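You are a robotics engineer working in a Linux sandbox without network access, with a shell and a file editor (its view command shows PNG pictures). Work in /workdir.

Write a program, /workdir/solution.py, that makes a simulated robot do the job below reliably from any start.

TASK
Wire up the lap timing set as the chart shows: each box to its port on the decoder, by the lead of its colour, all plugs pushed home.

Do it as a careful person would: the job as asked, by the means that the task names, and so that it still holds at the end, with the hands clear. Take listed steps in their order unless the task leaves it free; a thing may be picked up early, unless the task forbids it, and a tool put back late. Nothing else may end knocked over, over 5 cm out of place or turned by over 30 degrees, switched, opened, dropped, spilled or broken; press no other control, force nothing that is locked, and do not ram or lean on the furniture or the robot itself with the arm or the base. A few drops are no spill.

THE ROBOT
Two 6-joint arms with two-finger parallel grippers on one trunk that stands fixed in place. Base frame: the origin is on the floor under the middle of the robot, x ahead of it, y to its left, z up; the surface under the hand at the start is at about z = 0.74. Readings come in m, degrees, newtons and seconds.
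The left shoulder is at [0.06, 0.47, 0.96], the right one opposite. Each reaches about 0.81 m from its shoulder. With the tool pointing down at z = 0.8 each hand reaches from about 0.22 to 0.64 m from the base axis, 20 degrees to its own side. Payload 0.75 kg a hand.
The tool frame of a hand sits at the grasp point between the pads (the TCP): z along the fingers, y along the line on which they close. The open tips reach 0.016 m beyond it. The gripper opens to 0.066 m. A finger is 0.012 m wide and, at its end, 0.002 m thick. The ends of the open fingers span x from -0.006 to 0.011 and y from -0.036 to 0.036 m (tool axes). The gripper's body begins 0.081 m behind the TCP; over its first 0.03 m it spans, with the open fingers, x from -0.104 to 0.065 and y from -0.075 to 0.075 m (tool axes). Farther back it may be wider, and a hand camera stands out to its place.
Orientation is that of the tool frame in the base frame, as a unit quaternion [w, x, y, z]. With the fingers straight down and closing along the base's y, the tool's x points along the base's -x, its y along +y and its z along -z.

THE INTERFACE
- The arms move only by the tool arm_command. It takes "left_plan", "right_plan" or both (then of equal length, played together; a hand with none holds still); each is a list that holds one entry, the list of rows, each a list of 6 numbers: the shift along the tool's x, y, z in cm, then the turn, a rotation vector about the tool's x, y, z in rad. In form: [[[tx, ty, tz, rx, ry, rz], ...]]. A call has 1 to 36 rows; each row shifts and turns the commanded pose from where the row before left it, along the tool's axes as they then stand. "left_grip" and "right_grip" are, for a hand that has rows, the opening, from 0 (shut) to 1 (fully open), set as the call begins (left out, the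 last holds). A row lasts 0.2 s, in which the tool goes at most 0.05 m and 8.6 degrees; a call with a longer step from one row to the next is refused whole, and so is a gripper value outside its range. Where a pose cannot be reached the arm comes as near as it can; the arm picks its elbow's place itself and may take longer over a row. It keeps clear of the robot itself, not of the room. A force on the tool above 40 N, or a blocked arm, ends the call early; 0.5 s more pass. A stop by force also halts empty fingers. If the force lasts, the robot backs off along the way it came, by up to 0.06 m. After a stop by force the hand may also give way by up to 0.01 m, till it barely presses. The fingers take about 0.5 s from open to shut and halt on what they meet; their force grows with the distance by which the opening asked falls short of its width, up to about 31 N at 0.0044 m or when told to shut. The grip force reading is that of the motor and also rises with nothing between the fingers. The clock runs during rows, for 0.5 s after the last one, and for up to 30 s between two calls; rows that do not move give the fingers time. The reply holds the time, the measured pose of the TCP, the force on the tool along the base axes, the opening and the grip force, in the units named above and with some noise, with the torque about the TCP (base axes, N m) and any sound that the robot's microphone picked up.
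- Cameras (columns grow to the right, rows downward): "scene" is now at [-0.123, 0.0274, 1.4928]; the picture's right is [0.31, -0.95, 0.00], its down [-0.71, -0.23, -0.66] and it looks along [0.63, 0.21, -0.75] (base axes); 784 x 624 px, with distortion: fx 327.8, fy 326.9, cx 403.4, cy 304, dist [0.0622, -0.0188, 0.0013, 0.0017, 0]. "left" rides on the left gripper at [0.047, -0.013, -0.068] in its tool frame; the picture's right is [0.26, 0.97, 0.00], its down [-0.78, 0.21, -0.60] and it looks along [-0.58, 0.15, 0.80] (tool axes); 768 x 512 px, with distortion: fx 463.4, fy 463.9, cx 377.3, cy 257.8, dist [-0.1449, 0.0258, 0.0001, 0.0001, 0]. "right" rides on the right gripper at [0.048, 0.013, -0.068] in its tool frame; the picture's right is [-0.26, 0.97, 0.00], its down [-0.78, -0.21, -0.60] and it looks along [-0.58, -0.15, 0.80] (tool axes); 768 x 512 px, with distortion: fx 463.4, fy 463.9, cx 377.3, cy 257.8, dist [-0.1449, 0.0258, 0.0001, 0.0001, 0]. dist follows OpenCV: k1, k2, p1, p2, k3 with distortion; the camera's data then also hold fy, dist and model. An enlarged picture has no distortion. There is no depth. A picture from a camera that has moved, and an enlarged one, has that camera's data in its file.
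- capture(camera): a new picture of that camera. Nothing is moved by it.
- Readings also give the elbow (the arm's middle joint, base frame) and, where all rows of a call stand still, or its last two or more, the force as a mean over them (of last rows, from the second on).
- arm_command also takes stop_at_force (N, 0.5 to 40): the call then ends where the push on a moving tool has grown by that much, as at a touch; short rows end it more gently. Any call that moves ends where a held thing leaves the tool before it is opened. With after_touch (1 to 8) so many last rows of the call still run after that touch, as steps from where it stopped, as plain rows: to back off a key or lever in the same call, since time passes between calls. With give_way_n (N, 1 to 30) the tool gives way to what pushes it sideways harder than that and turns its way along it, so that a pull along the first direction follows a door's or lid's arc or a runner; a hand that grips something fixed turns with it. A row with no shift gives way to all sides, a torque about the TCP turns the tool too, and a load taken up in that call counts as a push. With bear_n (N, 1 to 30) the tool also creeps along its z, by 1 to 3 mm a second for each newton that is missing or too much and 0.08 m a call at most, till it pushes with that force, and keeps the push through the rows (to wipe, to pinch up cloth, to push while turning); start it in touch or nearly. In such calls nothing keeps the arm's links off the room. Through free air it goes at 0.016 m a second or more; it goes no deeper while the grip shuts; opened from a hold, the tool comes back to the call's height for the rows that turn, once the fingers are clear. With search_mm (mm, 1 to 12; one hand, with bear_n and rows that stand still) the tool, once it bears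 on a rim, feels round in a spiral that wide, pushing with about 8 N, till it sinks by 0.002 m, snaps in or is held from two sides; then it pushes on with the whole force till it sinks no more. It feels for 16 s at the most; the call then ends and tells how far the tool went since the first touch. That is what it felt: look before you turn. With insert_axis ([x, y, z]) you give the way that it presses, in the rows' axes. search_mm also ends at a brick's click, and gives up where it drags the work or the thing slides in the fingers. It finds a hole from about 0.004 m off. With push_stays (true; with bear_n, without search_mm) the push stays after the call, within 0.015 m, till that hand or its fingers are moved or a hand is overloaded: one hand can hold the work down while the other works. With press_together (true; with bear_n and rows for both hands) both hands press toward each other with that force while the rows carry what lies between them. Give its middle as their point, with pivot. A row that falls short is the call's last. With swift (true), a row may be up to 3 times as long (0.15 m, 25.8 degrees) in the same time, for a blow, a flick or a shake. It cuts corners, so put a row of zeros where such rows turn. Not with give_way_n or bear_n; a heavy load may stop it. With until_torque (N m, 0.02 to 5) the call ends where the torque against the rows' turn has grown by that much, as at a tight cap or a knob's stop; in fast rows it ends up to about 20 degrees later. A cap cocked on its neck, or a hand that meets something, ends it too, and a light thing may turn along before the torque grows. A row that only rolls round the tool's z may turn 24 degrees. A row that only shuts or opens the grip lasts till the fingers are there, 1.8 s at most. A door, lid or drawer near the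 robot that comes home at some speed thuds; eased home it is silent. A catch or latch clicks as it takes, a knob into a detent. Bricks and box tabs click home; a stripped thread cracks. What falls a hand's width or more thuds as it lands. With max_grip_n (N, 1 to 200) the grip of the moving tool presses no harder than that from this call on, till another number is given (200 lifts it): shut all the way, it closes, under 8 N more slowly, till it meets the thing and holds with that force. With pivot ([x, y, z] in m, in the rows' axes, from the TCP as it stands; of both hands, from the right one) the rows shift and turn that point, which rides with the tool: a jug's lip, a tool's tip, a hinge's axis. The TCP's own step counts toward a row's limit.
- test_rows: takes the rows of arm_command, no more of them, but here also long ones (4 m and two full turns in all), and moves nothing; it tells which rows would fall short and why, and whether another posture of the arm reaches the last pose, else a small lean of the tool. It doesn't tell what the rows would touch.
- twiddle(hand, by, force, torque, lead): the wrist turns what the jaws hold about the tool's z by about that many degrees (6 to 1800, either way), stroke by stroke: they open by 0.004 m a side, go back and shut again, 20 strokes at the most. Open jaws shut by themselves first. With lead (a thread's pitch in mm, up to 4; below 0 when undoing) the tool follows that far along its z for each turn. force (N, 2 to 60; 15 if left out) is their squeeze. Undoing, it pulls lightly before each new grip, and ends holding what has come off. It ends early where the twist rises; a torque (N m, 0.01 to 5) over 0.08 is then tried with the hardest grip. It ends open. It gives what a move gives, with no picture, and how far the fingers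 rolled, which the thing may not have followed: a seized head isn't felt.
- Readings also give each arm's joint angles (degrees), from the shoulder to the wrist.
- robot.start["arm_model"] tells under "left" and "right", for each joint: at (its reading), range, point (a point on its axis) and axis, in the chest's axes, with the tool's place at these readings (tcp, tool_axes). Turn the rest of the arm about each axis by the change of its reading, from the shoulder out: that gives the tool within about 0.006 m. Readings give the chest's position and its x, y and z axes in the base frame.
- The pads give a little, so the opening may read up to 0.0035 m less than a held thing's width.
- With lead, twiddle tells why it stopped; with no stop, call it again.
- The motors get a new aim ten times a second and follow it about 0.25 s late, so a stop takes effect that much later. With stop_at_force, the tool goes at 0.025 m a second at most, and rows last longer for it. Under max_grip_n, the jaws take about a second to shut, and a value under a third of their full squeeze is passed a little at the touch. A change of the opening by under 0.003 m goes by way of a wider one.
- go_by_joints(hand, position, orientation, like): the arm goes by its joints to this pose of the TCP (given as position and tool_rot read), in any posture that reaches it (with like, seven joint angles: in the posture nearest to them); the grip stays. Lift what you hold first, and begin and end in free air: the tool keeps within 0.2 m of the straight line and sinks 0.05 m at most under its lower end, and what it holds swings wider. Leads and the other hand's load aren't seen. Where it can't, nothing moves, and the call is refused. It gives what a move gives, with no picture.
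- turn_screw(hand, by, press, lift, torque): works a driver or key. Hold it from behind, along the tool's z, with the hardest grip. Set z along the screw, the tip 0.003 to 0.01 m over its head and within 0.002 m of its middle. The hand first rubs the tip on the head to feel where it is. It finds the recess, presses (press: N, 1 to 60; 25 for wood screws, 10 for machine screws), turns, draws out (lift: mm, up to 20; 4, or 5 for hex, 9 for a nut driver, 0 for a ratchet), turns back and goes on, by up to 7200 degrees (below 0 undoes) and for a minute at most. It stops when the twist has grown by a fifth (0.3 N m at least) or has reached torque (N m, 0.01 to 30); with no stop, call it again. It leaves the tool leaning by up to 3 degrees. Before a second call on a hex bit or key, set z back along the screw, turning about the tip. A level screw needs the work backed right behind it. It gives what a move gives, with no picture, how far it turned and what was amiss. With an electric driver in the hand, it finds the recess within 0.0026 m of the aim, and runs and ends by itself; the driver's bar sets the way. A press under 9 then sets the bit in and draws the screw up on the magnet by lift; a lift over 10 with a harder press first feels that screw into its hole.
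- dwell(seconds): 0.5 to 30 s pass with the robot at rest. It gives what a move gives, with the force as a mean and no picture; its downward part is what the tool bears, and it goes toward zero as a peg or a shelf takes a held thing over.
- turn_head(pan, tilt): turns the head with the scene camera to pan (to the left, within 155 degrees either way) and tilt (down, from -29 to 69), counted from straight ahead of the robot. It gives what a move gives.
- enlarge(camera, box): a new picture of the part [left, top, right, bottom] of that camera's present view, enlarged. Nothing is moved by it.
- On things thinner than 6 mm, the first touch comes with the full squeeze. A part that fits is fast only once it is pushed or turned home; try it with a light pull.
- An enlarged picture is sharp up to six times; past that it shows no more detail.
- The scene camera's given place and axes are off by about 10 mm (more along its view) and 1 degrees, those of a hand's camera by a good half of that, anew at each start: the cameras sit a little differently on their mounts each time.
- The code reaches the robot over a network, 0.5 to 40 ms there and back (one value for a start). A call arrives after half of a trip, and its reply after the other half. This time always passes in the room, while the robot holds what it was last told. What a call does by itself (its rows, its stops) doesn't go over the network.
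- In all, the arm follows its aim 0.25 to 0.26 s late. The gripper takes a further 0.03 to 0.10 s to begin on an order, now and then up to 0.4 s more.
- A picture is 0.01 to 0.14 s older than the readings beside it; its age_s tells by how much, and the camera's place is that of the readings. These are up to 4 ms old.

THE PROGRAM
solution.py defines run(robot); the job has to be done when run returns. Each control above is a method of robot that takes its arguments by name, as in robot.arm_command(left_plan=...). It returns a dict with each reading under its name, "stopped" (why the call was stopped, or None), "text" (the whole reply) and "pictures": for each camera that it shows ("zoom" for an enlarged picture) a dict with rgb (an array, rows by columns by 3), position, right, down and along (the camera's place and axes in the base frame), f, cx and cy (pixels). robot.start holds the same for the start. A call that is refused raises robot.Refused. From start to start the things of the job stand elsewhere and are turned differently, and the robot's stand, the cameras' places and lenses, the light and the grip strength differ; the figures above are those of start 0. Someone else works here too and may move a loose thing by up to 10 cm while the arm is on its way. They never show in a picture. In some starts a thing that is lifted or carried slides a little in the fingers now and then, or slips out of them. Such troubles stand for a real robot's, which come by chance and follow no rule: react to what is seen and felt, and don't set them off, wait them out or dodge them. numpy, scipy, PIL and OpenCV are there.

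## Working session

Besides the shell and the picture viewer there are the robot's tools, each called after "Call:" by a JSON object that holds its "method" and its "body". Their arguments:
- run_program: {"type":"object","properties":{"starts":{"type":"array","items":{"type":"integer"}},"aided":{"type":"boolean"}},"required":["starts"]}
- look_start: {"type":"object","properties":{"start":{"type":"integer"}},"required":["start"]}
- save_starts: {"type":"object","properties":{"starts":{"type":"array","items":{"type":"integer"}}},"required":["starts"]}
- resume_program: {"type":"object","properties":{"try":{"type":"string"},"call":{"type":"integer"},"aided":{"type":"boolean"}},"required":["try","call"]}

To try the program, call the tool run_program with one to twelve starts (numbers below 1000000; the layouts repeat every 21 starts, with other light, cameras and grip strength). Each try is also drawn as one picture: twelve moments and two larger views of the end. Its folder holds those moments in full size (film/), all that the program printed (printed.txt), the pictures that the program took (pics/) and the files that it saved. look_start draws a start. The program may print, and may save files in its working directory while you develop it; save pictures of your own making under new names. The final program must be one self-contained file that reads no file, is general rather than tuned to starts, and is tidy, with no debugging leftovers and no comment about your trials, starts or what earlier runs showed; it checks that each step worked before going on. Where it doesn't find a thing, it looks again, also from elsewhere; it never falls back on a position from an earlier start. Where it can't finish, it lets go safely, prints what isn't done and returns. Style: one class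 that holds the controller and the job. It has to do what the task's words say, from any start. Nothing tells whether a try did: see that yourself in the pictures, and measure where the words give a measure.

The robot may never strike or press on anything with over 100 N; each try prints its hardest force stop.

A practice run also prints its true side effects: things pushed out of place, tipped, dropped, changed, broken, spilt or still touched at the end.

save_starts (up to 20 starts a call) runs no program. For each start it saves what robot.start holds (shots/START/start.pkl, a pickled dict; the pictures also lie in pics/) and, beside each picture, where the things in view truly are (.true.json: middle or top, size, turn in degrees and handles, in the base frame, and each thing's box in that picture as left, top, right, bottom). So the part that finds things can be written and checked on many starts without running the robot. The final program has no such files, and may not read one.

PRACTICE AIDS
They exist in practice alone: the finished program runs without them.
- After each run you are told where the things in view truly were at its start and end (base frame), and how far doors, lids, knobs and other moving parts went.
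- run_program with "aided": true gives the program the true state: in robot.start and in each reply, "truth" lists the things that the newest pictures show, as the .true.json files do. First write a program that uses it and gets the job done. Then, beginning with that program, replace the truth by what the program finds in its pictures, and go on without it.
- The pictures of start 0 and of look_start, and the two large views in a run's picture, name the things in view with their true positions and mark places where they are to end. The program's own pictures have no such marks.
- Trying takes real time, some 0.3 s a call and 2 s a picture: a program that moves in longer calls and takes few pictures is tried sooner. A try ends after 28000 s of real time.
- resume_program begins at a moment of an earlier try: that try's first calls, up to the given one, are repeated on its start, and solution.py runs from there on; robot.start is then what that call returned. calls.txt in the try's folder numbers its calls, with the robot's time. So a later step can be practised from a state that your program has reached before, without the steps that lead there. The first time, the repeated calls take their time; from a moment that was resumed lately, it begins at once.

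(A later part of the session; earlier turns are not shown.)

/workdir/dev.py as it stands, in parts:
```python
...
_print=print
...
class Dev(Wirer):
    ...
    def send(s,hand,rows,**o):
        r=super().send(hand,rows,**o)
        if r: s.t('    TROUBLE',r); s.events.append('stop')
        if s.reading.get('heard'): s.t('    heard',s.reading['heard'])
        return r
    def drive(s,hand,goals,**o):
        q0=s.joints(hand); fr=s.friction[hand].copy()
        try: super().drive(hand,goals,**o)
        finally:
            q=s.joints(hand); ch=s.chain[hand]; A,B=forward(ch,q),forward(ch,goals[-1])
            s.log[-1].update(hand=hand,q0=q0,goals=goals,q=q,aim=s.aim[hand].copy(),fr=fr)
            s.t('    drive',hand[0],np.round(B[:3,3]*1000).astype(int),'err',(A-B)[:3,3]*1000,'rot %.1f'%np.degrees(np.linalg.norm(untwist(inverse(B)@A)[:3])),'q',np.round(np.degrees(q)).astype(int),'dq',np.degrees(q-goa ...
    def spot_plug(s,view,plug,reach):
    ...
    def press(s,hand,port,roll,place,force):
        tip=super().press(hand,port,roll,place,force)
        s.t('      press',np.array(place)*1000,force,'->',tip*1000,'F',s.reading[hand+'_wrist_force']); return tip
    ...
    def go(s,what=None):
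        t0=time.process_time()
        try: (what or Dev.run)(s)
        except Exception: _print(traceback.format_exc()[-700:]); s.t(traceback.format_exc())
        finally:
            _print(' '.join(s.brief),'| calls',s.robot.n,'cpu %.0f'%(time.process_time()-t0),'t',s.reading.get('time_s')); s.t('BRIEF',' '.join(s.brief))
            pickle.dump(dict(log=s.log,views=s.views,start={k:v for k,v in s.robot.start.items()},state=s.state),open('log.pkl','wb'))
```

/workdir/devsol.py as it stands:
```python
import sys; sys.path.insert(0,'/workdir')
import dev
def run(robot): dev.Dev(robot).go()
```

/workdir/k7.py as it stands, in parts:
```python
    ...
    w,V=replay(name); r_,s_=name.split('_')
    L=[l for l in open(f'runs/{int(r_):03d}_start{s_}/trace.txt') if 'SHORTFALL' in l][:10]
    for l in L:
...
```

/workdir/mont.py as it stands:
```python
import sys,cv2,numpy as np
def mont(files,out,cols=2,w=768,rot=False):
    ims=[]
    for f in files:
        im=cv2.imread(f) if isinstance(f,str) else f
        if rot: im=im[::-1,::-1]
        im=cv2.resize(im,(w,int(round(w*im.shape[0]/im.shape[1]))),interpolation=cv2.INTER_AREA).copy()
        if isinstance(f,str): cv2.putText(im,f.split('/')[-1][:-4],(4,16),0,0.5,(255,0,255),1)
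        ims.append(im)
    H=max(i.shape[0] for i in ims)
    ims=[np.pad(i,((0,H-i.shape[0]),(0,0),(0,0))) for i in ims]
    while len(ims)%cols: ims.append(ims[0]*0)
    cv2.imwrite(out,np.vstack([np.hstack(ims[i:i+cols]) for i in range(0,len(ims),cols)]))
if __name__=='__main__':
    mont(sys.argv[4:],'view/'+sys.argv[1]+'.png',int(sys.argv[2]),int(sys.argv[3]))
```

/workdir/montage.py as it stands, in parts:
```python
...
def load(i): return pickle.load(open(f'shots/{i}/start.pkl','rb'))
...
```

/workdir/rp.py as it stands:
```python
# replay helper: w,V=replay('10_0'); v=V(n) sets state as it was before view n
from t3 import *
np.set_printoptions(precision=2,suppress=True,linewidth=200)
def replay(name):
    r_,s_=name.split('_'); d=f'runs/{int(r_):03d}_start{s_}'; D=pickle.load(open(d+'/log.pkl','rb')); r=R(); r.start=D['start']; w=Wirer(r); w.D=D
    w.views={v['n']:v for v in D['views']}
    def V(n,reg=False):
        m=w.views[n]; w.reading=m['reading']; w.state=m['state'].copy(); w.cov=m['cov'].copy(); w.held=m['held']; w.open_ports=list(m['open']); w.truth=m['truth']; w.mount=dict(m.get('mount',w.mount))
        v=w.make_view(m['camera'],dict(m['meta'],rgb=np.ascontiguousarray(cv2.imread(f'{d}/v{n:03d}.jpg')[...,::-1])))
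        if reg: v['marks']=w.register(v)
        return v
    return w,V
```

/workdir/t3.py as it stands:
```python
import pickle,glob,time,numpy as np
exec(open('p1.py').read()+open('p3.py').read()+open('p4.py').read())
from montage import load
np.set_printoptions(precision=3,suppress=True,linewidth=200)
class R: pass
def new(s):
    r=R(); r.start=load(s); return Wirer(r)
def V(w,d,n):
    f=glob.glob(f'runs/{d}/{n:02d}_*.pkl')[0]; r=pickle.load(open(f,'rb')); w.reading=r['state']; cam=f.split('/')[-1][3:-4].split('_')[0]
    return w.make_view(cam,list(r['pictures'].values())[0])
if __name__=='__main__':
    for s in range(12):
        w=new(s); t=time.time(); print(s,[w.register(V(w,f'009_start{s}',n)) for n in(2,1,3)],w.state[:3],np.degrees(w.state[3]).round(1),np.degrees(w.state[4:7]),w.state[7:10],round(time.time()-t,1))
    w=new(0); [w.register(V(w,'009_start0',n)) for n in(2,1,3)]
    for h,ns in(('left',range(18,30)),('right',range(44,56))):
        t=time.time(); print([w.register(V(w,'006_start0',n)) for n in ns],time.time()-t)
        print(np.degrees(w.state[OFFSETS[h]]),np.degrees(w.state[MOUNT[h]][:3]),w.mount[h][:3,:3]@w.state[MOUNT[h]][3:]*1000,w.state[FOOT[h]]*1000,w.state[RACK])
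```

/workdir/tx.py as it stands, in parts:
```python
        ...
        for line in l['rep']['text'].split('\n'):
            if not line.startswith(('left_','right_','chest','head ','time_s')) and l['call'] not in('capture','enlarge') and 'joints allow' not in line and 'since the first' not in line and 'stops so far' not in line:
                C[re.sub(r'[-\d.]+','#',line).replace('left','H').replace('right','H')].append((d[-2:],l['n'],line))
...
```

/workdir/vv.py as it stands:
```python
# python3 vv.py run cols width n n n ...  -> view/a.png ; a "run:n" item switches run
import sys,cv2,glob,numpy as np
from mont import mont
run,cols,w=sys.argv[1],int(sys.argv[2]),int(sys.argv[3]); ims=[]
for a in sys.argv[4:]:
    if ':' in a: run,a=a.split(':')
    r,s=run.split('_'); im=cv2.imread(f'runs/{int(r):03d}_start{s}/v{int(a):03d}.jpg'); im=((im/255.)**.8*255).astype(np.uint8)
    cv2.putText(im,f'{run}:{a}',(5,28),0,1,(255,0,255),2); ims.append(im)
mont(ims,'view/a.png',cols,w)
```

View /workdir/view/a.png

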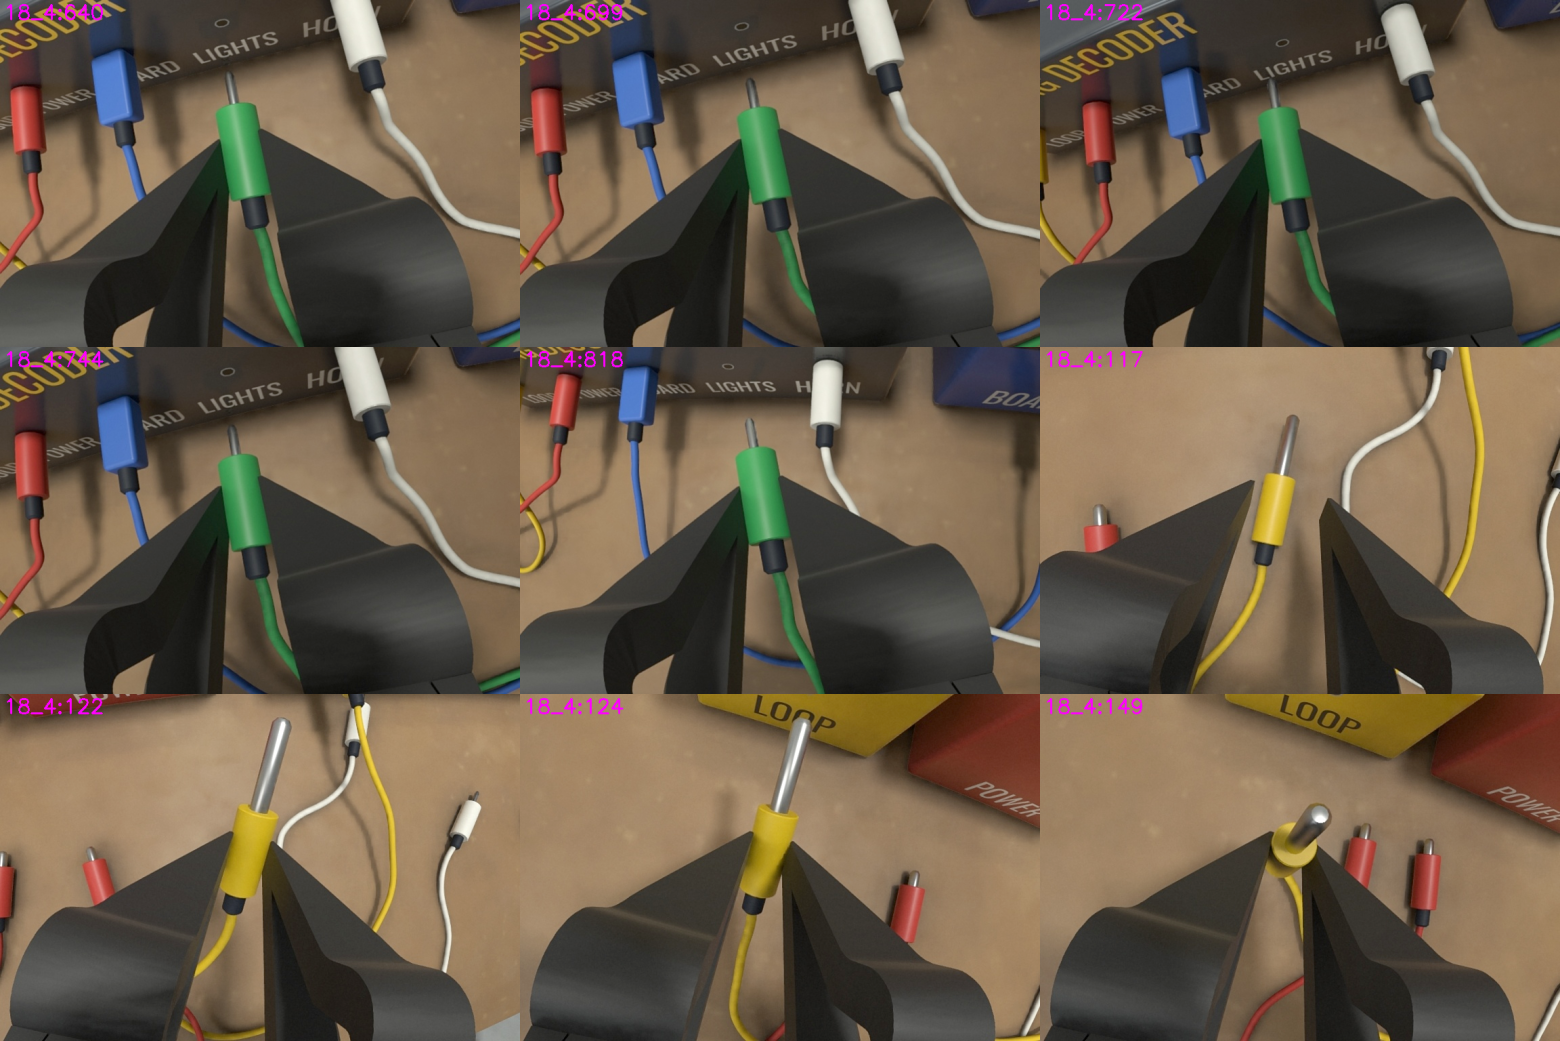

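```bash
cd /workdir
cat > tr.sh <<'EOF'
#!/bin/bash
# tr.sh 18_4 from to [pattern to drop]
r=$(printf "%03d" ${1%_*}); awk -v a=$2 -v b=$3 '$1+0>=a && $1+0<=b' runs/${r}_start${1#*_}/trace.txt | grep -v "look marks${4:+\|$4}" | sed 's/np.int64//; s/np\.//g; s/stopped in row [0-9]* ([a-z ]*): //; s/(the readings.*//; s/  */ /g; s/ dq \[[^]]*\]//; s/sitting,hooked//' | cut -c1-150
EOF
chmod +x tr.sh; ./tr.sh 18_5 328 345; ./tr.sh 18_5 404 440 drive; ./tr.sh 18_8 299 351 "drive\|press"; ./tr.sh 18_8 351 505 "drive\|press\|SHORT\|grip"
```

```text
328 SURVEY [20, 8, 7] r(450,264,12|1.4) r(455,200,4|1.4) b(436,-204,-16|1.3)
328 JOB ('blue', 'decoder') right [ 436.1 -204.5] -16
329 drive r [ 425 -187 846] err [ -8.3 -0.9 -16.6] rot 2.2 q [ 54 27 111 117 -45 114] F [-1.0, -0.9, 5.7] 
330 spot [ 433.3 -202.9 743.4] yaw -14 pitch 3 TRUTH err [ 0.9 0.2 -2.6] yaw -14 tilt 90
331 drive r [ 421 -185 795] err [-1.3 -0.6 -6.7] rot 1.0 q [ 54 33 112 108 -40 123] F [0.9, 3.7, 4.6] 
332 spot [ 433.2 -203.1 744.5] yaw -14 pitch 2 TRUTH err [ 0.7 -0. -1.5] yaw -14 tilt 90
333 drive r [ 424 -185 774] err [ 0.1 1.2 -2.1] rot 0.3 q [ 53 35 111 105 -39 127] F [-5.6, -5.7, 4.8] 
334 drive r [ 423 -184 759] err [ 0.6 -0.4 1. ] rot 0.2 q [ 53 37 111 102 -38 130] F [1.3, 2.1, 5.5] 
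335 grip 0.0 0.015
336 drive r [ 426 -187 851] err [-2.9 -1.7 -7.7] rot 0.8 q [ 53 25 112 116 -43 112] F [0.3, -0.4, -9.7] 
337 held  (True_, False) [ 0. -0. 0.3] [ 1.2 0.2 -0. ] gap 0.015 TRUTH err [ 0.7 0.6 -0.7] yaw -14 tilt 90
338 TROUBLE the held thing left the tool; the commanded pose is now the measured one
338 heard thud
338 drive r [467 -37 813] err [-27.2 -46.4 59.9] rot 4.4 q [ 58 33 90 126 -49 93] F [8.9, 15.4, -5.6] the held thing left the tool; the commanded pose
338 PRINT blue lead, decoder end: the right arm: the held thing left the tool; the commanded pose is now the measured one
339 grip 0.027 0.027
340 drive r [422 -83 907] err [ 2.5 -0.6 23.2] rot 2.8 q [ 60 25 91 128 -52 92] F [9.3, 13.5, -4.5] 
341 drive r [ 340 -470 1000] err [ 1.7 -2.7 12.9] rot 3.3 q [ 13 -37 141 151 -42 50] F [9.6, 4.7, 4.8] 
345 SURVEY [21, 8, 7] r(450,264,12|1.4) r(455,200,4|1.4) b(496,-133,88|0.9)
345 JOB ('red', 'decoder') left [455. 200.9] 4
407 SURVEY [19, 5, 7] b(497,-133,88|0.9)
407 JOB ('blue', 'decoder') right [ 497. -133.3] 88
409 PRINT blue lead, decoder end: the plug is not where it was seen
410 grip 0.027 0.027
416 SURVEY [18, 5, 7] b(495,-132,92|0.9)
416 JOB ('blue', 'decoder') None [ 495.9 -132.3] 92
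416 SPOT [ 430.5 -222.3] 92
416 MOVER right [ 40. 180.] [40. 30. 90. 0. 90. 40.]
419 PRINT blue lead, decoder end: the plug is not where it was seen
420 grip 0.027 0.027
427 SURVEY [18, 5, 7] b(497,-133,88|0.9)
427 JOB ('blue', 'decoder') right [ 497. -133.3] 88
429 spot [ 487.6 -133.5 756.9] yaw 22 pitch -5 TRUTH err [ 1.1 0.3 -0. ] yaw 48 tilt 57
431 PRINT blue lead, decoder end: the plug is not where it was seen
432 grip 0.027 0.027
438 SURVEY [18, 5, 7] b(497,-133,88|0.9)
438 JOB ('blue', 'decoder') right [ 497. -133.2] 88
440 spot [ 487.7 -133. 755.5] yaw 23 pitch -10 TRUTH err [ 1.2 0.8 -1.4] yaw 48 tilt 57
299 SURVEY [20, 5, 7] w(348,-26,116|1.3) b(401,-121,24|1.3)
299 JOB ('blue', 'decoder') right [ 401. -121.7] 24
301 spot [ 399.5 -121.6 742.7] yaw 27 pitch 2 TRUTH err [ 4.1 -2.8 -3.3] yaw 27 tilt 90
303 spot [ 399.7 -121.6 743. ] yaw 27 pitch 2 TRUTH err [ 4.3 -2.9 -3. ] yaw 27 tilt 90
306 grip 0.0 0.015
308 held  (True_, False) [-0. 0. 1.8] [0.9 0.3 0. ] gap 0.015 TRUTH err [ 4.2 -2.7 -0.3] yaw 28 tilt 91
310 held  (True_, False) [-0. 0. 0.2] [0.2 0. 0. ] gap 0.015 TRUTH err [ 4. -2.9 -0.6] yaw 0 tilt 91
317 FEEL h 0.3 roll 0 0.6
324 heard snap
324 PUSH False [ 7.6 0.3 -0. ]
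327 heard pop
329 held  (True_, False) [ 0. 0. -0.7] [-0.1 0. 0. ] gap 0.015 TRUTH err [ 3.6 -2.9 -0.7] yaw -1 tilt 89
335 FEEL h 0.3 roll 0 0.4
342 heard snap
344 PUSH True [8.5 0.6 0.2]
345 grip 0.027 0.0269
351 SURVEY [16, 5, 7] w(345,-43,96|0.9)
351 JOB ('white', 'decoder') right [345.6 -43.6] 96
351 SURVEY [16, 5, 7] w(345,-43,96|0.9)
351 JOB ('white', 'decoder') right [345.6 -43.6] 96
353 spot [344.5 -42.6 745.9] yaw 96 pitch 2 TRUTH err [ 3.3 -3.6 -1. ] yaw 96 tilt 90
355 spot [344.3 -42.6 746.2] yaw 96 pitch 0 TRUTH err [ 3.1 -3.6 -0.8] yaw 96 tilt 90
362 held  (True_, True) [0. 0. 1.5] [1. 0.1 0. ] gap 0.0126 TRUTH err [ 4.6 -3.2 0.5] yaw 97 tilt 89
363 heard pop
364 held  (True_, True) [ 0. 0. -0.] [ 0.2 -0. 0. ] gap 0.0123 TRUTH err [ 4.1 -3. 0. ] yaw 97 tilt 90
364 PRINT white lead, decoder end: a cable hangs on the plug
364 SPOT [ 414.1 -120. ] 0
375 SURVEY [20, 5, 7] w(428,-115,24|1.0)
375 JOB ('white', 'decoder') right [ 428.2 -115.4] 24
377 spot [ 419.3 -117. 745.3] yaw 17 pitch -5 TRUTH err [ 4.2 -2.4 -4.9] yaw 17 tilt 75
379 spot [ 419.7 -117.7 748.1] yaw 18 pitch -14 TRUTH err [ 4.6 -3.1 -2.4] yaw 17 tilt 75
386 held  (True_, True) [ 0. -0. -0.1] [-0.9 0.7 0. ] gap 0.0133 TRUTH err [ 4.5 -2.9 0.8] yaw 17 tilt 89
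388 held  (True_, True) [0. 0. 0.] [ 0.4 -0.3 0. ] gap 0.0129 TRUTH err [ 4. -3.7 0.5] yaw 18 tilt 91
388 PRINT white lead, decoder end: a cable hangs on the plug
388 SPOT [ 384.1 -171.3] 0
399 SURVEY [20, 5, 6] w(401,-168,-20|0.9)
399 JOB ('white', 'decoder') right [ 401.1 -168.9] -20
401 spot [ 395.6 -167.3 745.7] yaw -20 pitch 4 TRUTH err [ 5.5 -3. -6.2] yaw -20 tilt 67
403 spot [ 395.1 -167. 745.8] yaw -19 pitch -7 TRUTH err [ 5. -2.7 -6.4] yaw -20 tilt 67
408 held  (True_, False) [ 0. 16.5 -1.3] [0.9 0.9 0. ] gap 0.0133 TRUTH err [ 4.7 -2.5 -5. ] yaw -24 tilt 69
410 held  (True_, False) [-0. 6.7 0.6] [-2. -0.5 2.8] gap 0.0133 TRUTH err [ 4.3 -3.5 -2.3] yaw -2 tilt 86
417 FEEL h 0.3 roll 0 0.1
421 TROUBLE the force on the tool passed its limit at 40 N 
423 TROUBLE the force on the tool passed its limit at 40 N 
425 PUSH False [1.9 3.8 0.4]
432 held  (True_, False) [ 0. 10.4 1.3] [-0.3 -0.2 3.7] gap 0.0133 TRUTH err [ 3.7 -3.9 0.6] yaw 2 tilt 99
433 TROUBLE the force on the tool passed its limit at 40 N 
433 PRINT white lead, decoder end: the right arm: the force on the tool passed its limit at 40 N 
433 SPOT [414.2 -35.5] 0
434 TROUBLE fell short of its way
435 TROUBLE fell short of its way
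436 TROUBLE fell short of its way
436 SPOT [ 414.2 -125.5] 0
437 TROUBLE the force on the tool passed its limit at 40 N 
444 SURVEY [20, 5, 7] w(428,-107,-12|1.2)
444 JOB ('white', 'decoder') right [ 428.9 -107.3] -12
446 spot [ 417.8 -104.9 747.6] yaw -14 pitch -12 TRUTH err [ 4.7 -3.4 -3.8] yaw -13 tilt 71
448 spot [ 417.8 -105. 749.6] yaw -13 pitch -18 TRUTH err [ 4.7 -3.5 -2. ] yaw -13 tilt 71
454 held  (True_, False) [ 0. -0. -1.8] [ 1.6 0.5 -2.9] gap 0.0123 TRUTH err [ 6.1 -3. -3.4] yaw -13 tilt 82
456 held  (True_, False) [0. 2.2 0.3] [-0.1 -0.1 0. ] gap 0.0123 TRUTH err [ 5.2 -2.4 -2.8] yaw 2 tilt 82
462 FEEL h 0.3 roll 0 2.2
471 heard snap
473 PUSH True [15.6 0.7 -1.8]
477 INSPECT
504 SURVEY [17, 5, 7] b(347,-37,119|1.2)
504 JOB ('blue', 'decoder') right [347. -37.9] 120
```

```bash
cd /workdir; python3 - <<'EOF'
import pickle
D=pickle.load(open('runs/018_start3/log.pkl','rb'))
print([v['n'] for v in D['views'] if 424<v['n']<640])
EOF
./tr.sh 18_3 425 470 "drive\|press"; python3 vv.py 18_5 3 520 409 429 18_8:355 362 386 506 18_3:429 545 616
```

```text
[425, 427, 429, 435, 437, 449, 465, 484, 504, 521, 541, 542, 543, 545, 547, 552, 553, 554, 556, 558, 563, 564, 565, 567, 572, 573, 574, 576, 581, 582, 583, 585, 590, 591, 592, 594, 596, 601, 602, 603, 605, 607, 612, 613, 614, 616, 618, 628, 636, 637, 638]
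425 SURVEY [17, 5, 8] b(411,-155,24|1.3)
425 JOB ('blue', 'decoder') right [ 411.8 -155.8] 24
427 spot [ 408.9 -157.6 743.9] yaw 29 pitch 3 TRUTH err [-0.5 1.2 -2.1] yaw -151 tilt 89
429 spot [ 408.7 -157.5 744.1] yaw 29 pitch 3 TRUTH err [-0.8 1.3 -1.9] yaw -151 tilt 90
433 grip 0.0 0.0151
433 COVERED
435 held  (True_, False) [ -0. -11. 1.] [ 3.7 1.3 -3.2] gap 0.0149 TRUTH err [ 0.6 2.5 -3.7] yaw -148 tilt 90
437 held  (True_, False) [0. 6.3 1.3] [-1.1 -0.5 0. ] gap 0.0149 TRUTH err [-2.1 1.6 -4. ] yaw -179 tilt 78
446 FEEL h 0.3 roll 0 None
449 held  (True_, False) [ 0. 0.6 -1.4] [-0.3 -0.3 0. ] gap 0.0149 TRUTH err [-1.4 1.4 -3.8] yaw 178 tilt 85
459 FEEL h 0.3 roll 0 0.1
463 PUSH False [ -0.1 -11. 0.8]
465 held  (True_, False) [ 0. 0.2 -0.1] [ 0.2 0.1 -0. ] gap 0.0149 TRUTH err [-1.4 1.6 -3.7] yaw -180 tilt 86
470 FEEL h -2.0 roll 0 1.3
```

View /workdir/view/a.png

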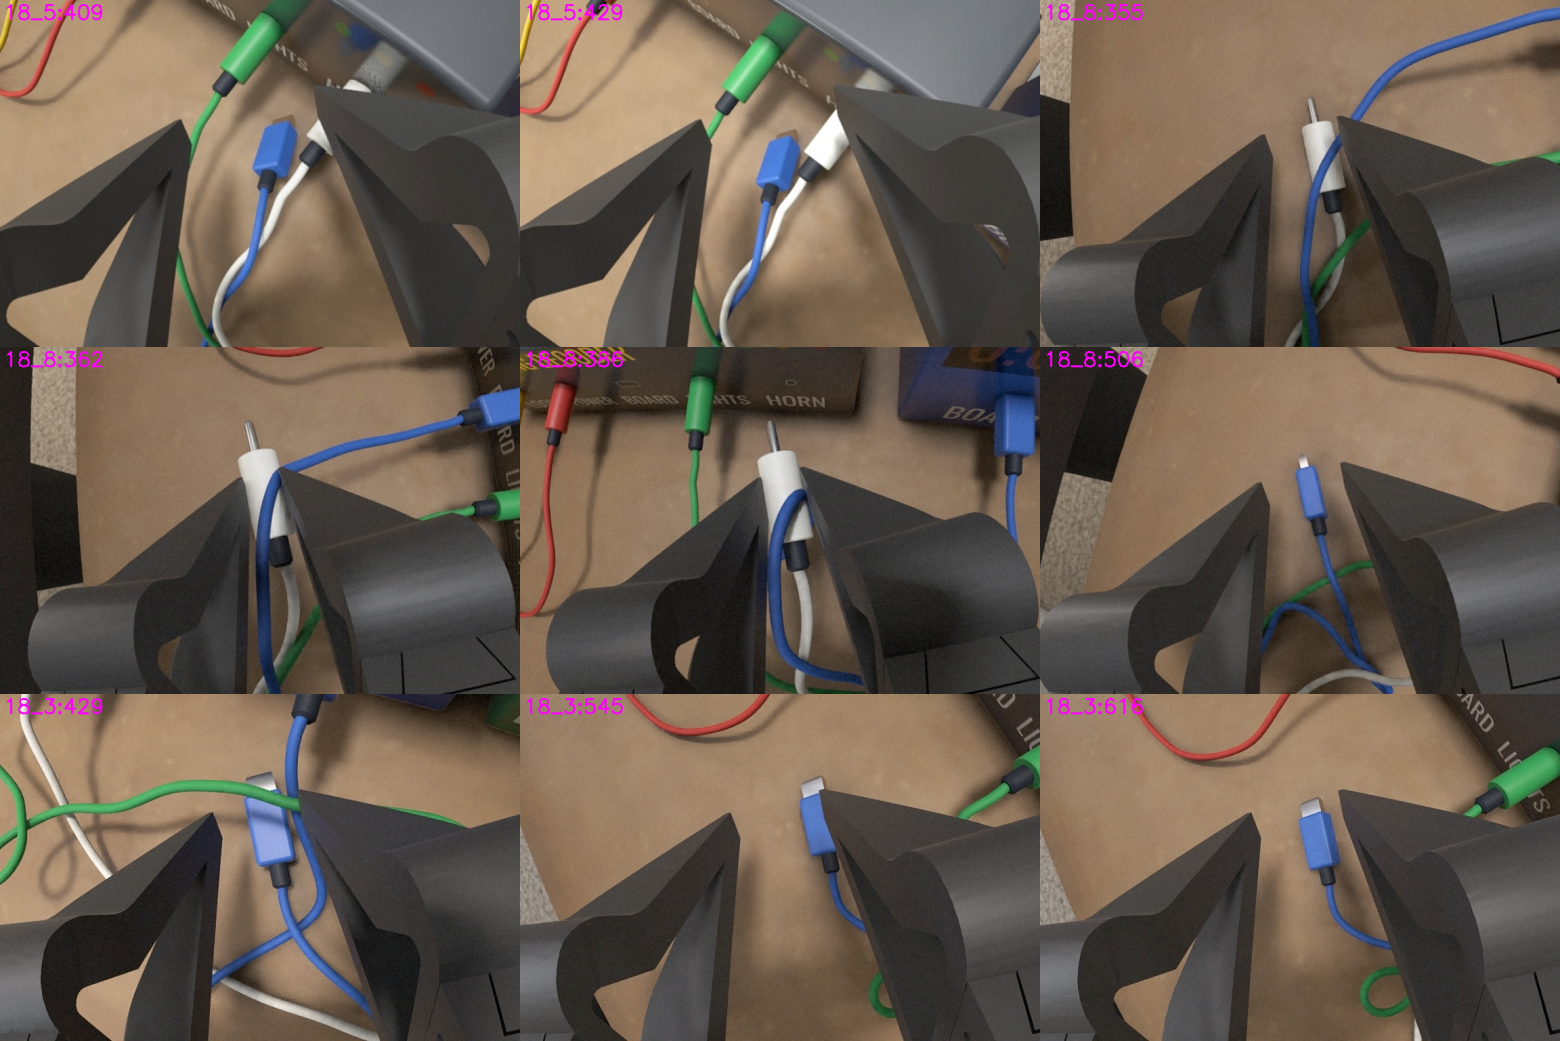

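```bash
cd /workdir
cat top.py; for s in 2 6 7 9; do grep SURVEY runs/018_start$s/trace.txt | tail -1 | cut -c1-30; done; grep SURVEY runs/016_start1/trace.txt | sed -n 10p | cut -c1-30
```

```text
# top-down mosaic of a survey: python3 top.py cols run:n ...  (n = call number of the SURVEY line)
from rp import *
import sys
from mont import mont
def top(w,V,n,z=.743):
    x,y=np.meshgrid(np.arange(.58,.2,-.001),np.arange(.52,-.52,-.001),indexing='ij'); G=np.stack([x,y,np.full_like(x,z)],-1); im=np.zeros(x.shape+(3,),np.uint8)
    for k in(n,n-1,n-2):
        v=V(k); px=project(v,carry(inverse(w.camera_pose(v)),G)); m=within(v,px); im[m]=sample(v['rgb'],px)[m]
    im=im[...,::-1].astype(float); return (255*np.clip(im/np.percentile(im,99.5),0,1)**.8).astype(np.uint8)
if __name__=='__main__':
    ims=[]; last=None
    for a in sys.argv[2:]:
        if ':' in a: name,a=a.split(':'); w,V=replay(name)
        im=top(w,V,int(a)); cv2.putText(im,f'{name}:{a}',(5,372),0,.8,(255,0,255),2); ims.append(im)
    mont(ims,'view/a.png',int(sys.argv[1]),800)
473 SURVEY [17, 5, 8] r(471,34
353 SURVEY [17, 8, 8] r(466,30
370 SURVEY [12, 8, 6] y(440,11
405 SURVEY [14, 5, 10] w(403,-
367 SURVEY [13, 5, 11] g(359,-
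```

```bash
cd /workdir; python3 top.py 2 18_2:473 18_6:353 18_7:370 18_9:405 16_1:367 18_8:299 18_3:425 18_5:407
```

```text
(no output)
```

View /workdir/view/a.png

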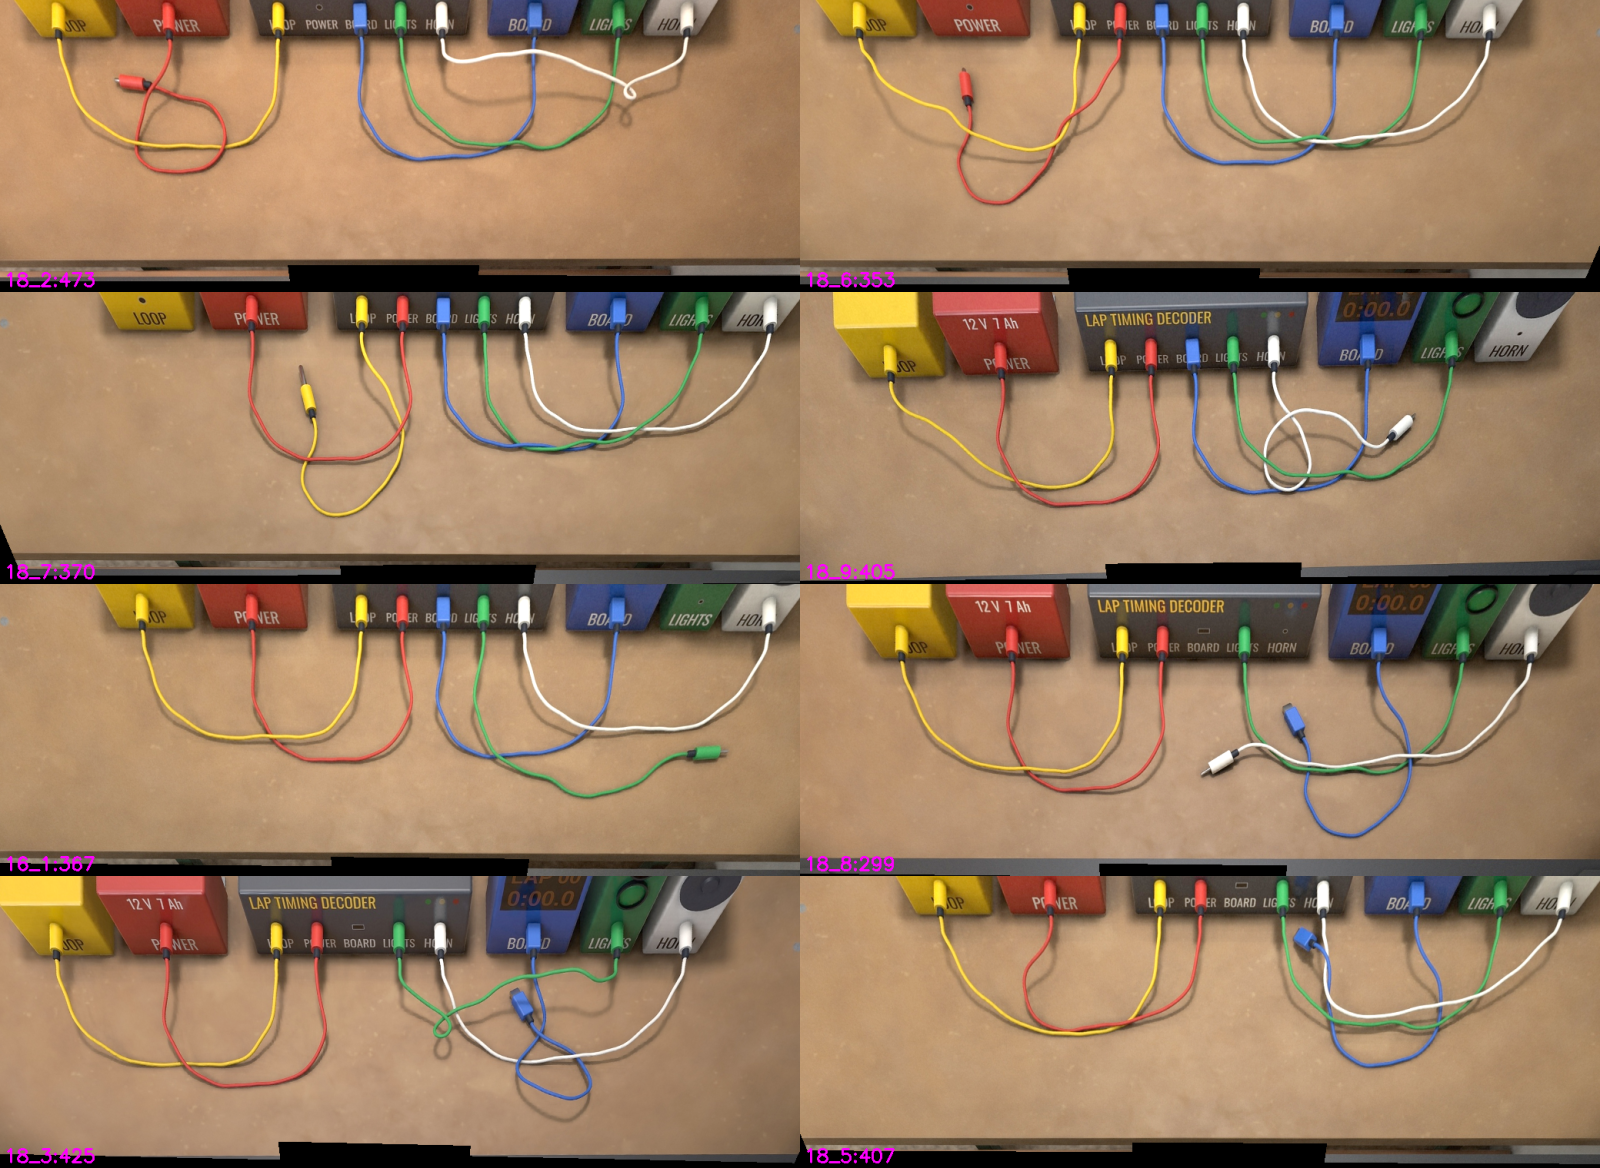

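```bash
cd /workdir
ls runs/018_start4/snap6*; cat > solution.py <<'EOF'
import sys; sys.path.insert(0,'/workdir')
import dev
from dev import *
class E(dev.Dev):
    def push_home(s,hand,port,roll,touch):
        tip=s.tip(hand,port)
        for f in (9,9,9,9): tip=s.press(hand,port,roll,tip+(.001,0,0),(f,0,0))
        for b in (12,18,24):
            s.send(hand,np.zeros((4,6)),bear_n=b,insert_axis=s.held[:3,0].tolist())
            r=s.reading; dev._print(b,s.tip(hand,port)*1000,r[hand+'_wrist_force'],r.get('heard'),r['text'][r['text'].index('stops so far'):][:400].replace('\n',' | '))
            if r.get('heard'): break
        raise RuntimeError
def run(robot): E(robot,resume=('018_start4',622)).go()
EOF
```

```text
runs/018_start4/snap622.pkl
runs/018_start4/snap685.pkl
```

Call:
{"method": "resume_program", "body": {"try": "018_start4", "call": 622}}

```text
start 4: the program ran to its end; ended at 777 s after 28 calls; force stops 23, the hardest at 42 N; side effects: tm lights lead a is still touched; picture: runs/019_start4/film.png
truly, at the start (base frame, m): yellow lead middle [0.283, 0.255, 0.743]; yellow plug middle [0.407, 0.235, 0.747], turned -115.0 degrees; yellow plug middle [0.382, 0.176, 0.747], turned -114.0 degrees; red lead middle [0.305, 0.374, 0.744]; red plug middle [0.422, 0.377, 0.747], turned -104.0 degrees; red plug middle [0.405, 0.314, 0.747], turned -105.0 degrees; blue lead middle [0.276, -0.072, 0.742]; blue plug middle [0.386, -0.035, 0.746], turned -87.0 degrees; blue plug middle [0.389, -0.099, 0.746], turned -87.0 degrees; green lead middle [0.291, -0.332, 0.743]; green plug middle [0.389, -0.266, 0.747], turned -72.0 degrees; green plug middle [0.409, -0.327, 0.747], turned -72.0 degrees; white lead middle [0.324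, 0.122, 0.743]; white plug middle [0.446, 0.105, 0.747], turned -121.0 degrees; white plug middle [0.413, 0.051, 0.747], turned -121.0 degrees
truly, at the end (base frame, m): yellow lead middle [0.435, 0.261, 0.766]; yellow plug middle [0.525, 0.42, 0.785], turned -88.0 degrees; yellow plug middle [0.525, 0.15, 0.785], turned -91.0 degrees; red lead middle [0.441, 0.206, 0.77]; red plug middle [0.514, 0.284, 0.785], turned -87.0 degrees; red plug middle [0.514, 0.1, 0.785], turned -90.0 degrees; blue lead middle [0.411, -0.06, 0.757]; blue plug middle [0.514, 0.049, 0.785], turned -89.0 degrees; blue plug middle [0.514, -0.164, 0.785], turned -92.0 degrees; green lead middle [0.418, -0.133, 0.758]; green plug middle [0.517, 0.001, 0.785], turned -93.0 degrees; green plug middle [0.517, -0.268, 0.785], turned -91.0 degrees; white lead middle [0.423, -0.203, 0.761]; white plug middle [0.516, -0.05, 0.785], turned -89.0 degrees; white plug middle [0.517, -0.352, 0.785], turned -91.0 degrees; wiring chart middle [0.836, 0.071, 0.933], turned -90.0 degrees
12 [14.1  0.1 -1.2] [9.8, 17.5, 1.3] None stops so far: 21, the hardest at 42 N | stopped in row 4 (right hand): the force on the tool passed its limit at 40 N (the readings are from after the stop); the commanded pose is now the measured one
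18 [14.2 -0.1 -1.7] [9.4, 17.5, 2.4] None stops so far: 22, the hardest at 42 N | stopped in row 4 (right hand): the force on the tool passed its limit at 40 N (the readings are from after the stop); the commanded pose is now the measured one
24 [14.1 -0.2 -2.4] [10.2, 17.4, 3.5] None stops so far: 23, the hardest at 42 N | stopped in row 3 (right hand): the force on the tool passed its limit at 40 N (the readings are from after the stop); the commanded pose is now the measured one
Traceback (most recent call last):
  File "/workdir/dev.py", line 106, in go
    try: (what or Dev.run)(s)
         ~~~~~~~~~~~~~~~~~^^^
  File "core", line 1324, in run
  File "core", line 1318, in wire
  File "/workdir/dev.py", line 97, in work
    super().work(plug,port,hand); s.brief.append(f"{n}:{port[0][0]}{port[1][0]}{(hand or 'shift')[0].upper()}{'!' if hand and port in s.open_ports else ''}{''.join('+'+e for e in s.events)}")
    ~~~~~~~~~~~~^^^^^^^^^^^^^^^^
  File "core", line 1288, in work
  File "core", line 1212, in plug_in
  File "solution.py", line 12, in push_home
    raise RuntimeError
RuntimeError

 | calls 650 cpu 3 t 776.8
```

```bash
cd /workdir; ./tr.sh 19_4 640 660; python3 - <<'EOF'
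import pickle,glob,re,collections
D=pickle.load(open('runs/019_start4/log.pkl','rb'))
print(D['log'][-3]['rep']['text'][-420:])
# per port: depth before / after at snap, force
for f in sorted(glob.glob('runs/01[68]_start*/trace.txt')):
    L=open(f).read().split('\n'); out=[]; job=''
    for i,l in enumerate(L):
        if ' JOB ' in l: m=re.search(r"\('(\w)\w*', '(\w)\w*'\) (\w)",l); job=''.join(m.groups())
        if 'heard snap' in l:
            P=lambda l:(re.search(r"\] \((?:np.int64\()?(-?\d+)",l).group(1),float(re.search(r"-> \[ *(-?[\d.]+)",l).group(1)))
            try:
                b=[x for x in L[i-3:i] if 'press' in x][-1]; a=L[i+1]; pin={'y':30,'r':10,'b':9}.get(job[0],14)
                out.append('%s %s:%.0f>%.0f'%(job,P(a)[0],P(b)[1]-pin,P(a)[1]-pin))
            except Exception as e: out.append(job+'?')
    print(f[5:15],' | '.join(out))
EOF
```

```text
640 drive r [487 8 797] err [-0.6 1.1 0.2] rot 0.3 q [ 58 56 60 134 -46 84] F [-12.6, -19.4, 4.7] 
641 drive r [490 8 797] err [ 0.3 -0.3 -0.9] rot 0.4 q [ 57 56 60 134 -46 84] F [-13.4, -20.0, 4.4] 
642 press [ 0. -1.2 0.3] (3, 0, 0) -> [ 1.1 -1.1 0.4] F [-14.3, -20.7, 3.2]
643 press [2.1 0.1 0.3] (6, 1.8, 0) -> [ 3. -0. 0.2] F [-14.7, -18.3, 2.4]
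643 FEEL h 0.3 roll 0 1.1
644 press [ 4. -0. 0.2] (9, 0, 0) -> [7.6 0.1 0.2] F [-20.3, -22.1, 2.1]
645 press [8.6 0.1 0.2] (9, 0, 0) -> [9.3 0.4 0.4] F [-24.5, -25.9, 5.7]
646 press [10.3 0.4 0.4] (9, 0, 0) -> [11.6 0.1 -0.2] F [-24.3, -24.0, 5.3]
647 TROUBLE the force on the tool passed its limit at 40 N 
647 heard snap
647 press [12.6 0.1 -0.2] (9, 0, 0) -> [14. -0.1 0. ] F [5.7, 9.4, 1.3]
648 TROUBLE the force on the tool passed its limit at 40 N 
649 TROUBLE the force on the tool passed its limit at 40 N 
650 TROUBLE the force on the tool passed its limit at 40 N 
650 Traceback (most recent call last):
650 BRIEF 
, 1.061]
right joints allow a turn about the tool's z of: [90.0, -250.0]
chest position: [-0.0004, -0.0001, 0.9602]
chest axes: [[1.0, 0.0, 0.0003], [0.0, 1.0, 0.0001], [-0.0003, -0.0001, 1.0]]
head pan, tilt: [0.0, 48.0]
stops so far: 21, the hardest at 42 N
stopped in row 4 (right hand): the force on the tool passed its limit at 40 N (the readings are from after the stop); the commanded pose is now the measured one
016_start0 gbr 9:-4>-1 | ydl 15:-2>0 | wbr 9:-2>-0 | wdr 12:-4>-1 | gdr 9:-2>-0 | rdl 9:-4>-1 | rbl 9:-1>0 | ybl 21:0>2 | bbr 18:-4>-1 | bdl 15:-2>-1
016_start1 ydl 12:-2>-0 | bbr 9:-4>-1 | rdl 18:-4>-1 | bdr 21:-1>1 | ybl 9:-1>1 | rbl 12:-2>-0 | wbr 9:-4>-2 | wdr 12:-1>-0 | gdr 9:-4>-1 | gbr 12:-1>1
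018_start2 bbr 12:-2>0 | ydl 12:-4>-1 | wdr 9:-1>1 | rdl 12:-2>-1 | rbl 9:-2>0 | ybl 12:-2>-1 | bdl 15:-3>-1 | gbr 9:-1>-0 | wbr 9:-2>0 | gdr 18:-4>0 | rdl 12:-1>0
018_start3 bbr 9:-3>-0 | ydl 15:-2>2 | ybl 9:-2>-0 | rdl 12:-1>0 | rbl 9:-2>0 | gbr 9:-1>-0 | wbr 12:-2>-0 | wdr 15:-2>-1 | gdr 24:-4>-0 | bdr 15:-1>0
018_start4 bbr 12:-3>-0 | ydl 12:-3>-1 | ybl 9:-2>0 | rbl 9:-2>0 | rdl 12:-2>0 | wbr 9:-3>-0 | bdl 12:-3>-1 | wdr 18:-3>0 | gbr 9:-2>0
018_start5 bbr 9:-1>1 | ybl 9:-4>-1 | gbr 9:-2>0 | gdr 9:-0>2 | ydl 12:-2>-0 | wbr 12:-2>0 | wdr 15:-0>1 | rdl 12:-2>-1 | rbl 12:-2>-1
018_start6 gbr 9:-2>0 | ydl 12:-3>-0 | ybl 9:-2>0 | bbr 12:-2>0 | wbr 9:-2>-1 | bdl 12:-3>0 | wdr 12:-1>0 | gdr 9:-2>0 | rdl 12:-2>-1 | rbl 9:-2>0
018_start7 bbr 9:-2>0 | ydl 12:-2>-0 | gdr 9:-2>1 | gbr 9:-3>-1 | wbr 9:-1>0 | bdr 12:-2>0 | wdr 15:0>1 | rdl 9:-2>0 | rbl 18:-2>-1 | ybl 12:-3>-1
018_start8 bbr 9:-2>0 | ydl 15:-4>-1 | gbr 9:-2>-1 | gdr 12:-5>-1 | wbr 9:-2>-1 | rdl 12:-2>-1 | rbl 9:-2>-1 | ybl 9:-1>2 | bdr 0:-1>-1 | bdr 15:-4>-0 | wdr 21:-2>1
018_start9 rdl 15:-2>0 | rbl 9:-3>-1 | bdr 12:-2>-0 | bbr 9:-2>-0 | ybl 9:-2>-0 | ydl 12:-2>-1 | wdr 12:-2>-1 | gdr 15:-3>-1 | gbr 9:-2>0 | wbr 12:-2>-1
```

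```bash
cd /workdir
cat > ds.py <<'EOF'
# builds a dataset of hand views with truth: ds.pkl = list of dict(name,n,kind,colour,prior,truth)
from rp import *
import re,sys,os
out=pickle.load(open('ds.pkl','rb')) if os.path.exists('ds.pkl') else []
for name in sys.argv[1:]:
    out=[o for o in out if o['name']!=name]
    w,V=replay(name); r_,s_=name.split('_'); kind=None
    L=open(f'runs/{int(r_):03d}_start{s_}/trace.txt').read().split('\n'); prior=None
    for i,l in enumerate(L):
        if ' JOB ' in l:
            m=re.search(r"\('(\w*)', '\w*'\) \w* \[(.*)\] (-?\d+)",l); colour=m.group(1); prior=[float(a)/1000 for a in m.group(2).split()]+[np.radians(float(m.group(3)))]
        if 'INSPECT' in l or 'SCOUT' in l: prior=None
        if 'look marks' in l and prior is not None:
            n=int(l.split()[0]); m=w.views[n]; T=[t for t in m['truth'] or [] if t['name']==colour+' plug']
            out.append(dict(name=name,n=n,kind='table' if m['held'] is None else 'hand',colour=colour,prior=prior,truth=T))
pickle.dump(out,open('ds.pkl','wb')); print(len(out))
EOF
python3 ds.py 16_0 16_1 18_2 18_3 18_4 18_5 18_6 18_7 18_8 18_9; python3 -c "
import pickle; D=pickle.load(open('ds.pkl','rb')); print([d for d in D if d['name']=='18_8' and d['n']==506][0]['truth'])"
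```

```text
547
[{'name': 'blue plug', 'centre': [0.338, -0.036, 0.75], 'size': [0.016, 0.012, 0.049], 'yaw': 121.0, 'tilt': 81, 'foot_top_z': [0.739, 0.762]}, {'name': 'blue plug', 'centre': [0.464, -0.215, 0.785], 'size': [0.016, 0.012, 0.049], 'yaw': -90.0, 'tilt': 91, 'foot_top_z': [0.779, 0.791]}]
```

```bash
cd /workdir; ls -la ds.pkl p1.py p3.py p4.py solution.py; cp devsol.py solution.py; mkdir -p old/r18; cp p1.py p3.py p4.py dev.py old/r18/
```

```text
-rw-r--r-- 1 agent agent 192475 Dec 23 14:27 ds.pkl
-rw-r--r-- 1 agent agent  28390 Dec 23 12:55 p1.py
-rw-r--r-- 1 agent agent  10016 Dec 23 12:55 p3.py
-rw-r--r-- 1 agent agent  34275 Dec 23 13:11 p4.py
-rw-r--r-- 1 agent agent    642 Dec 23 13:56 solution.py
```

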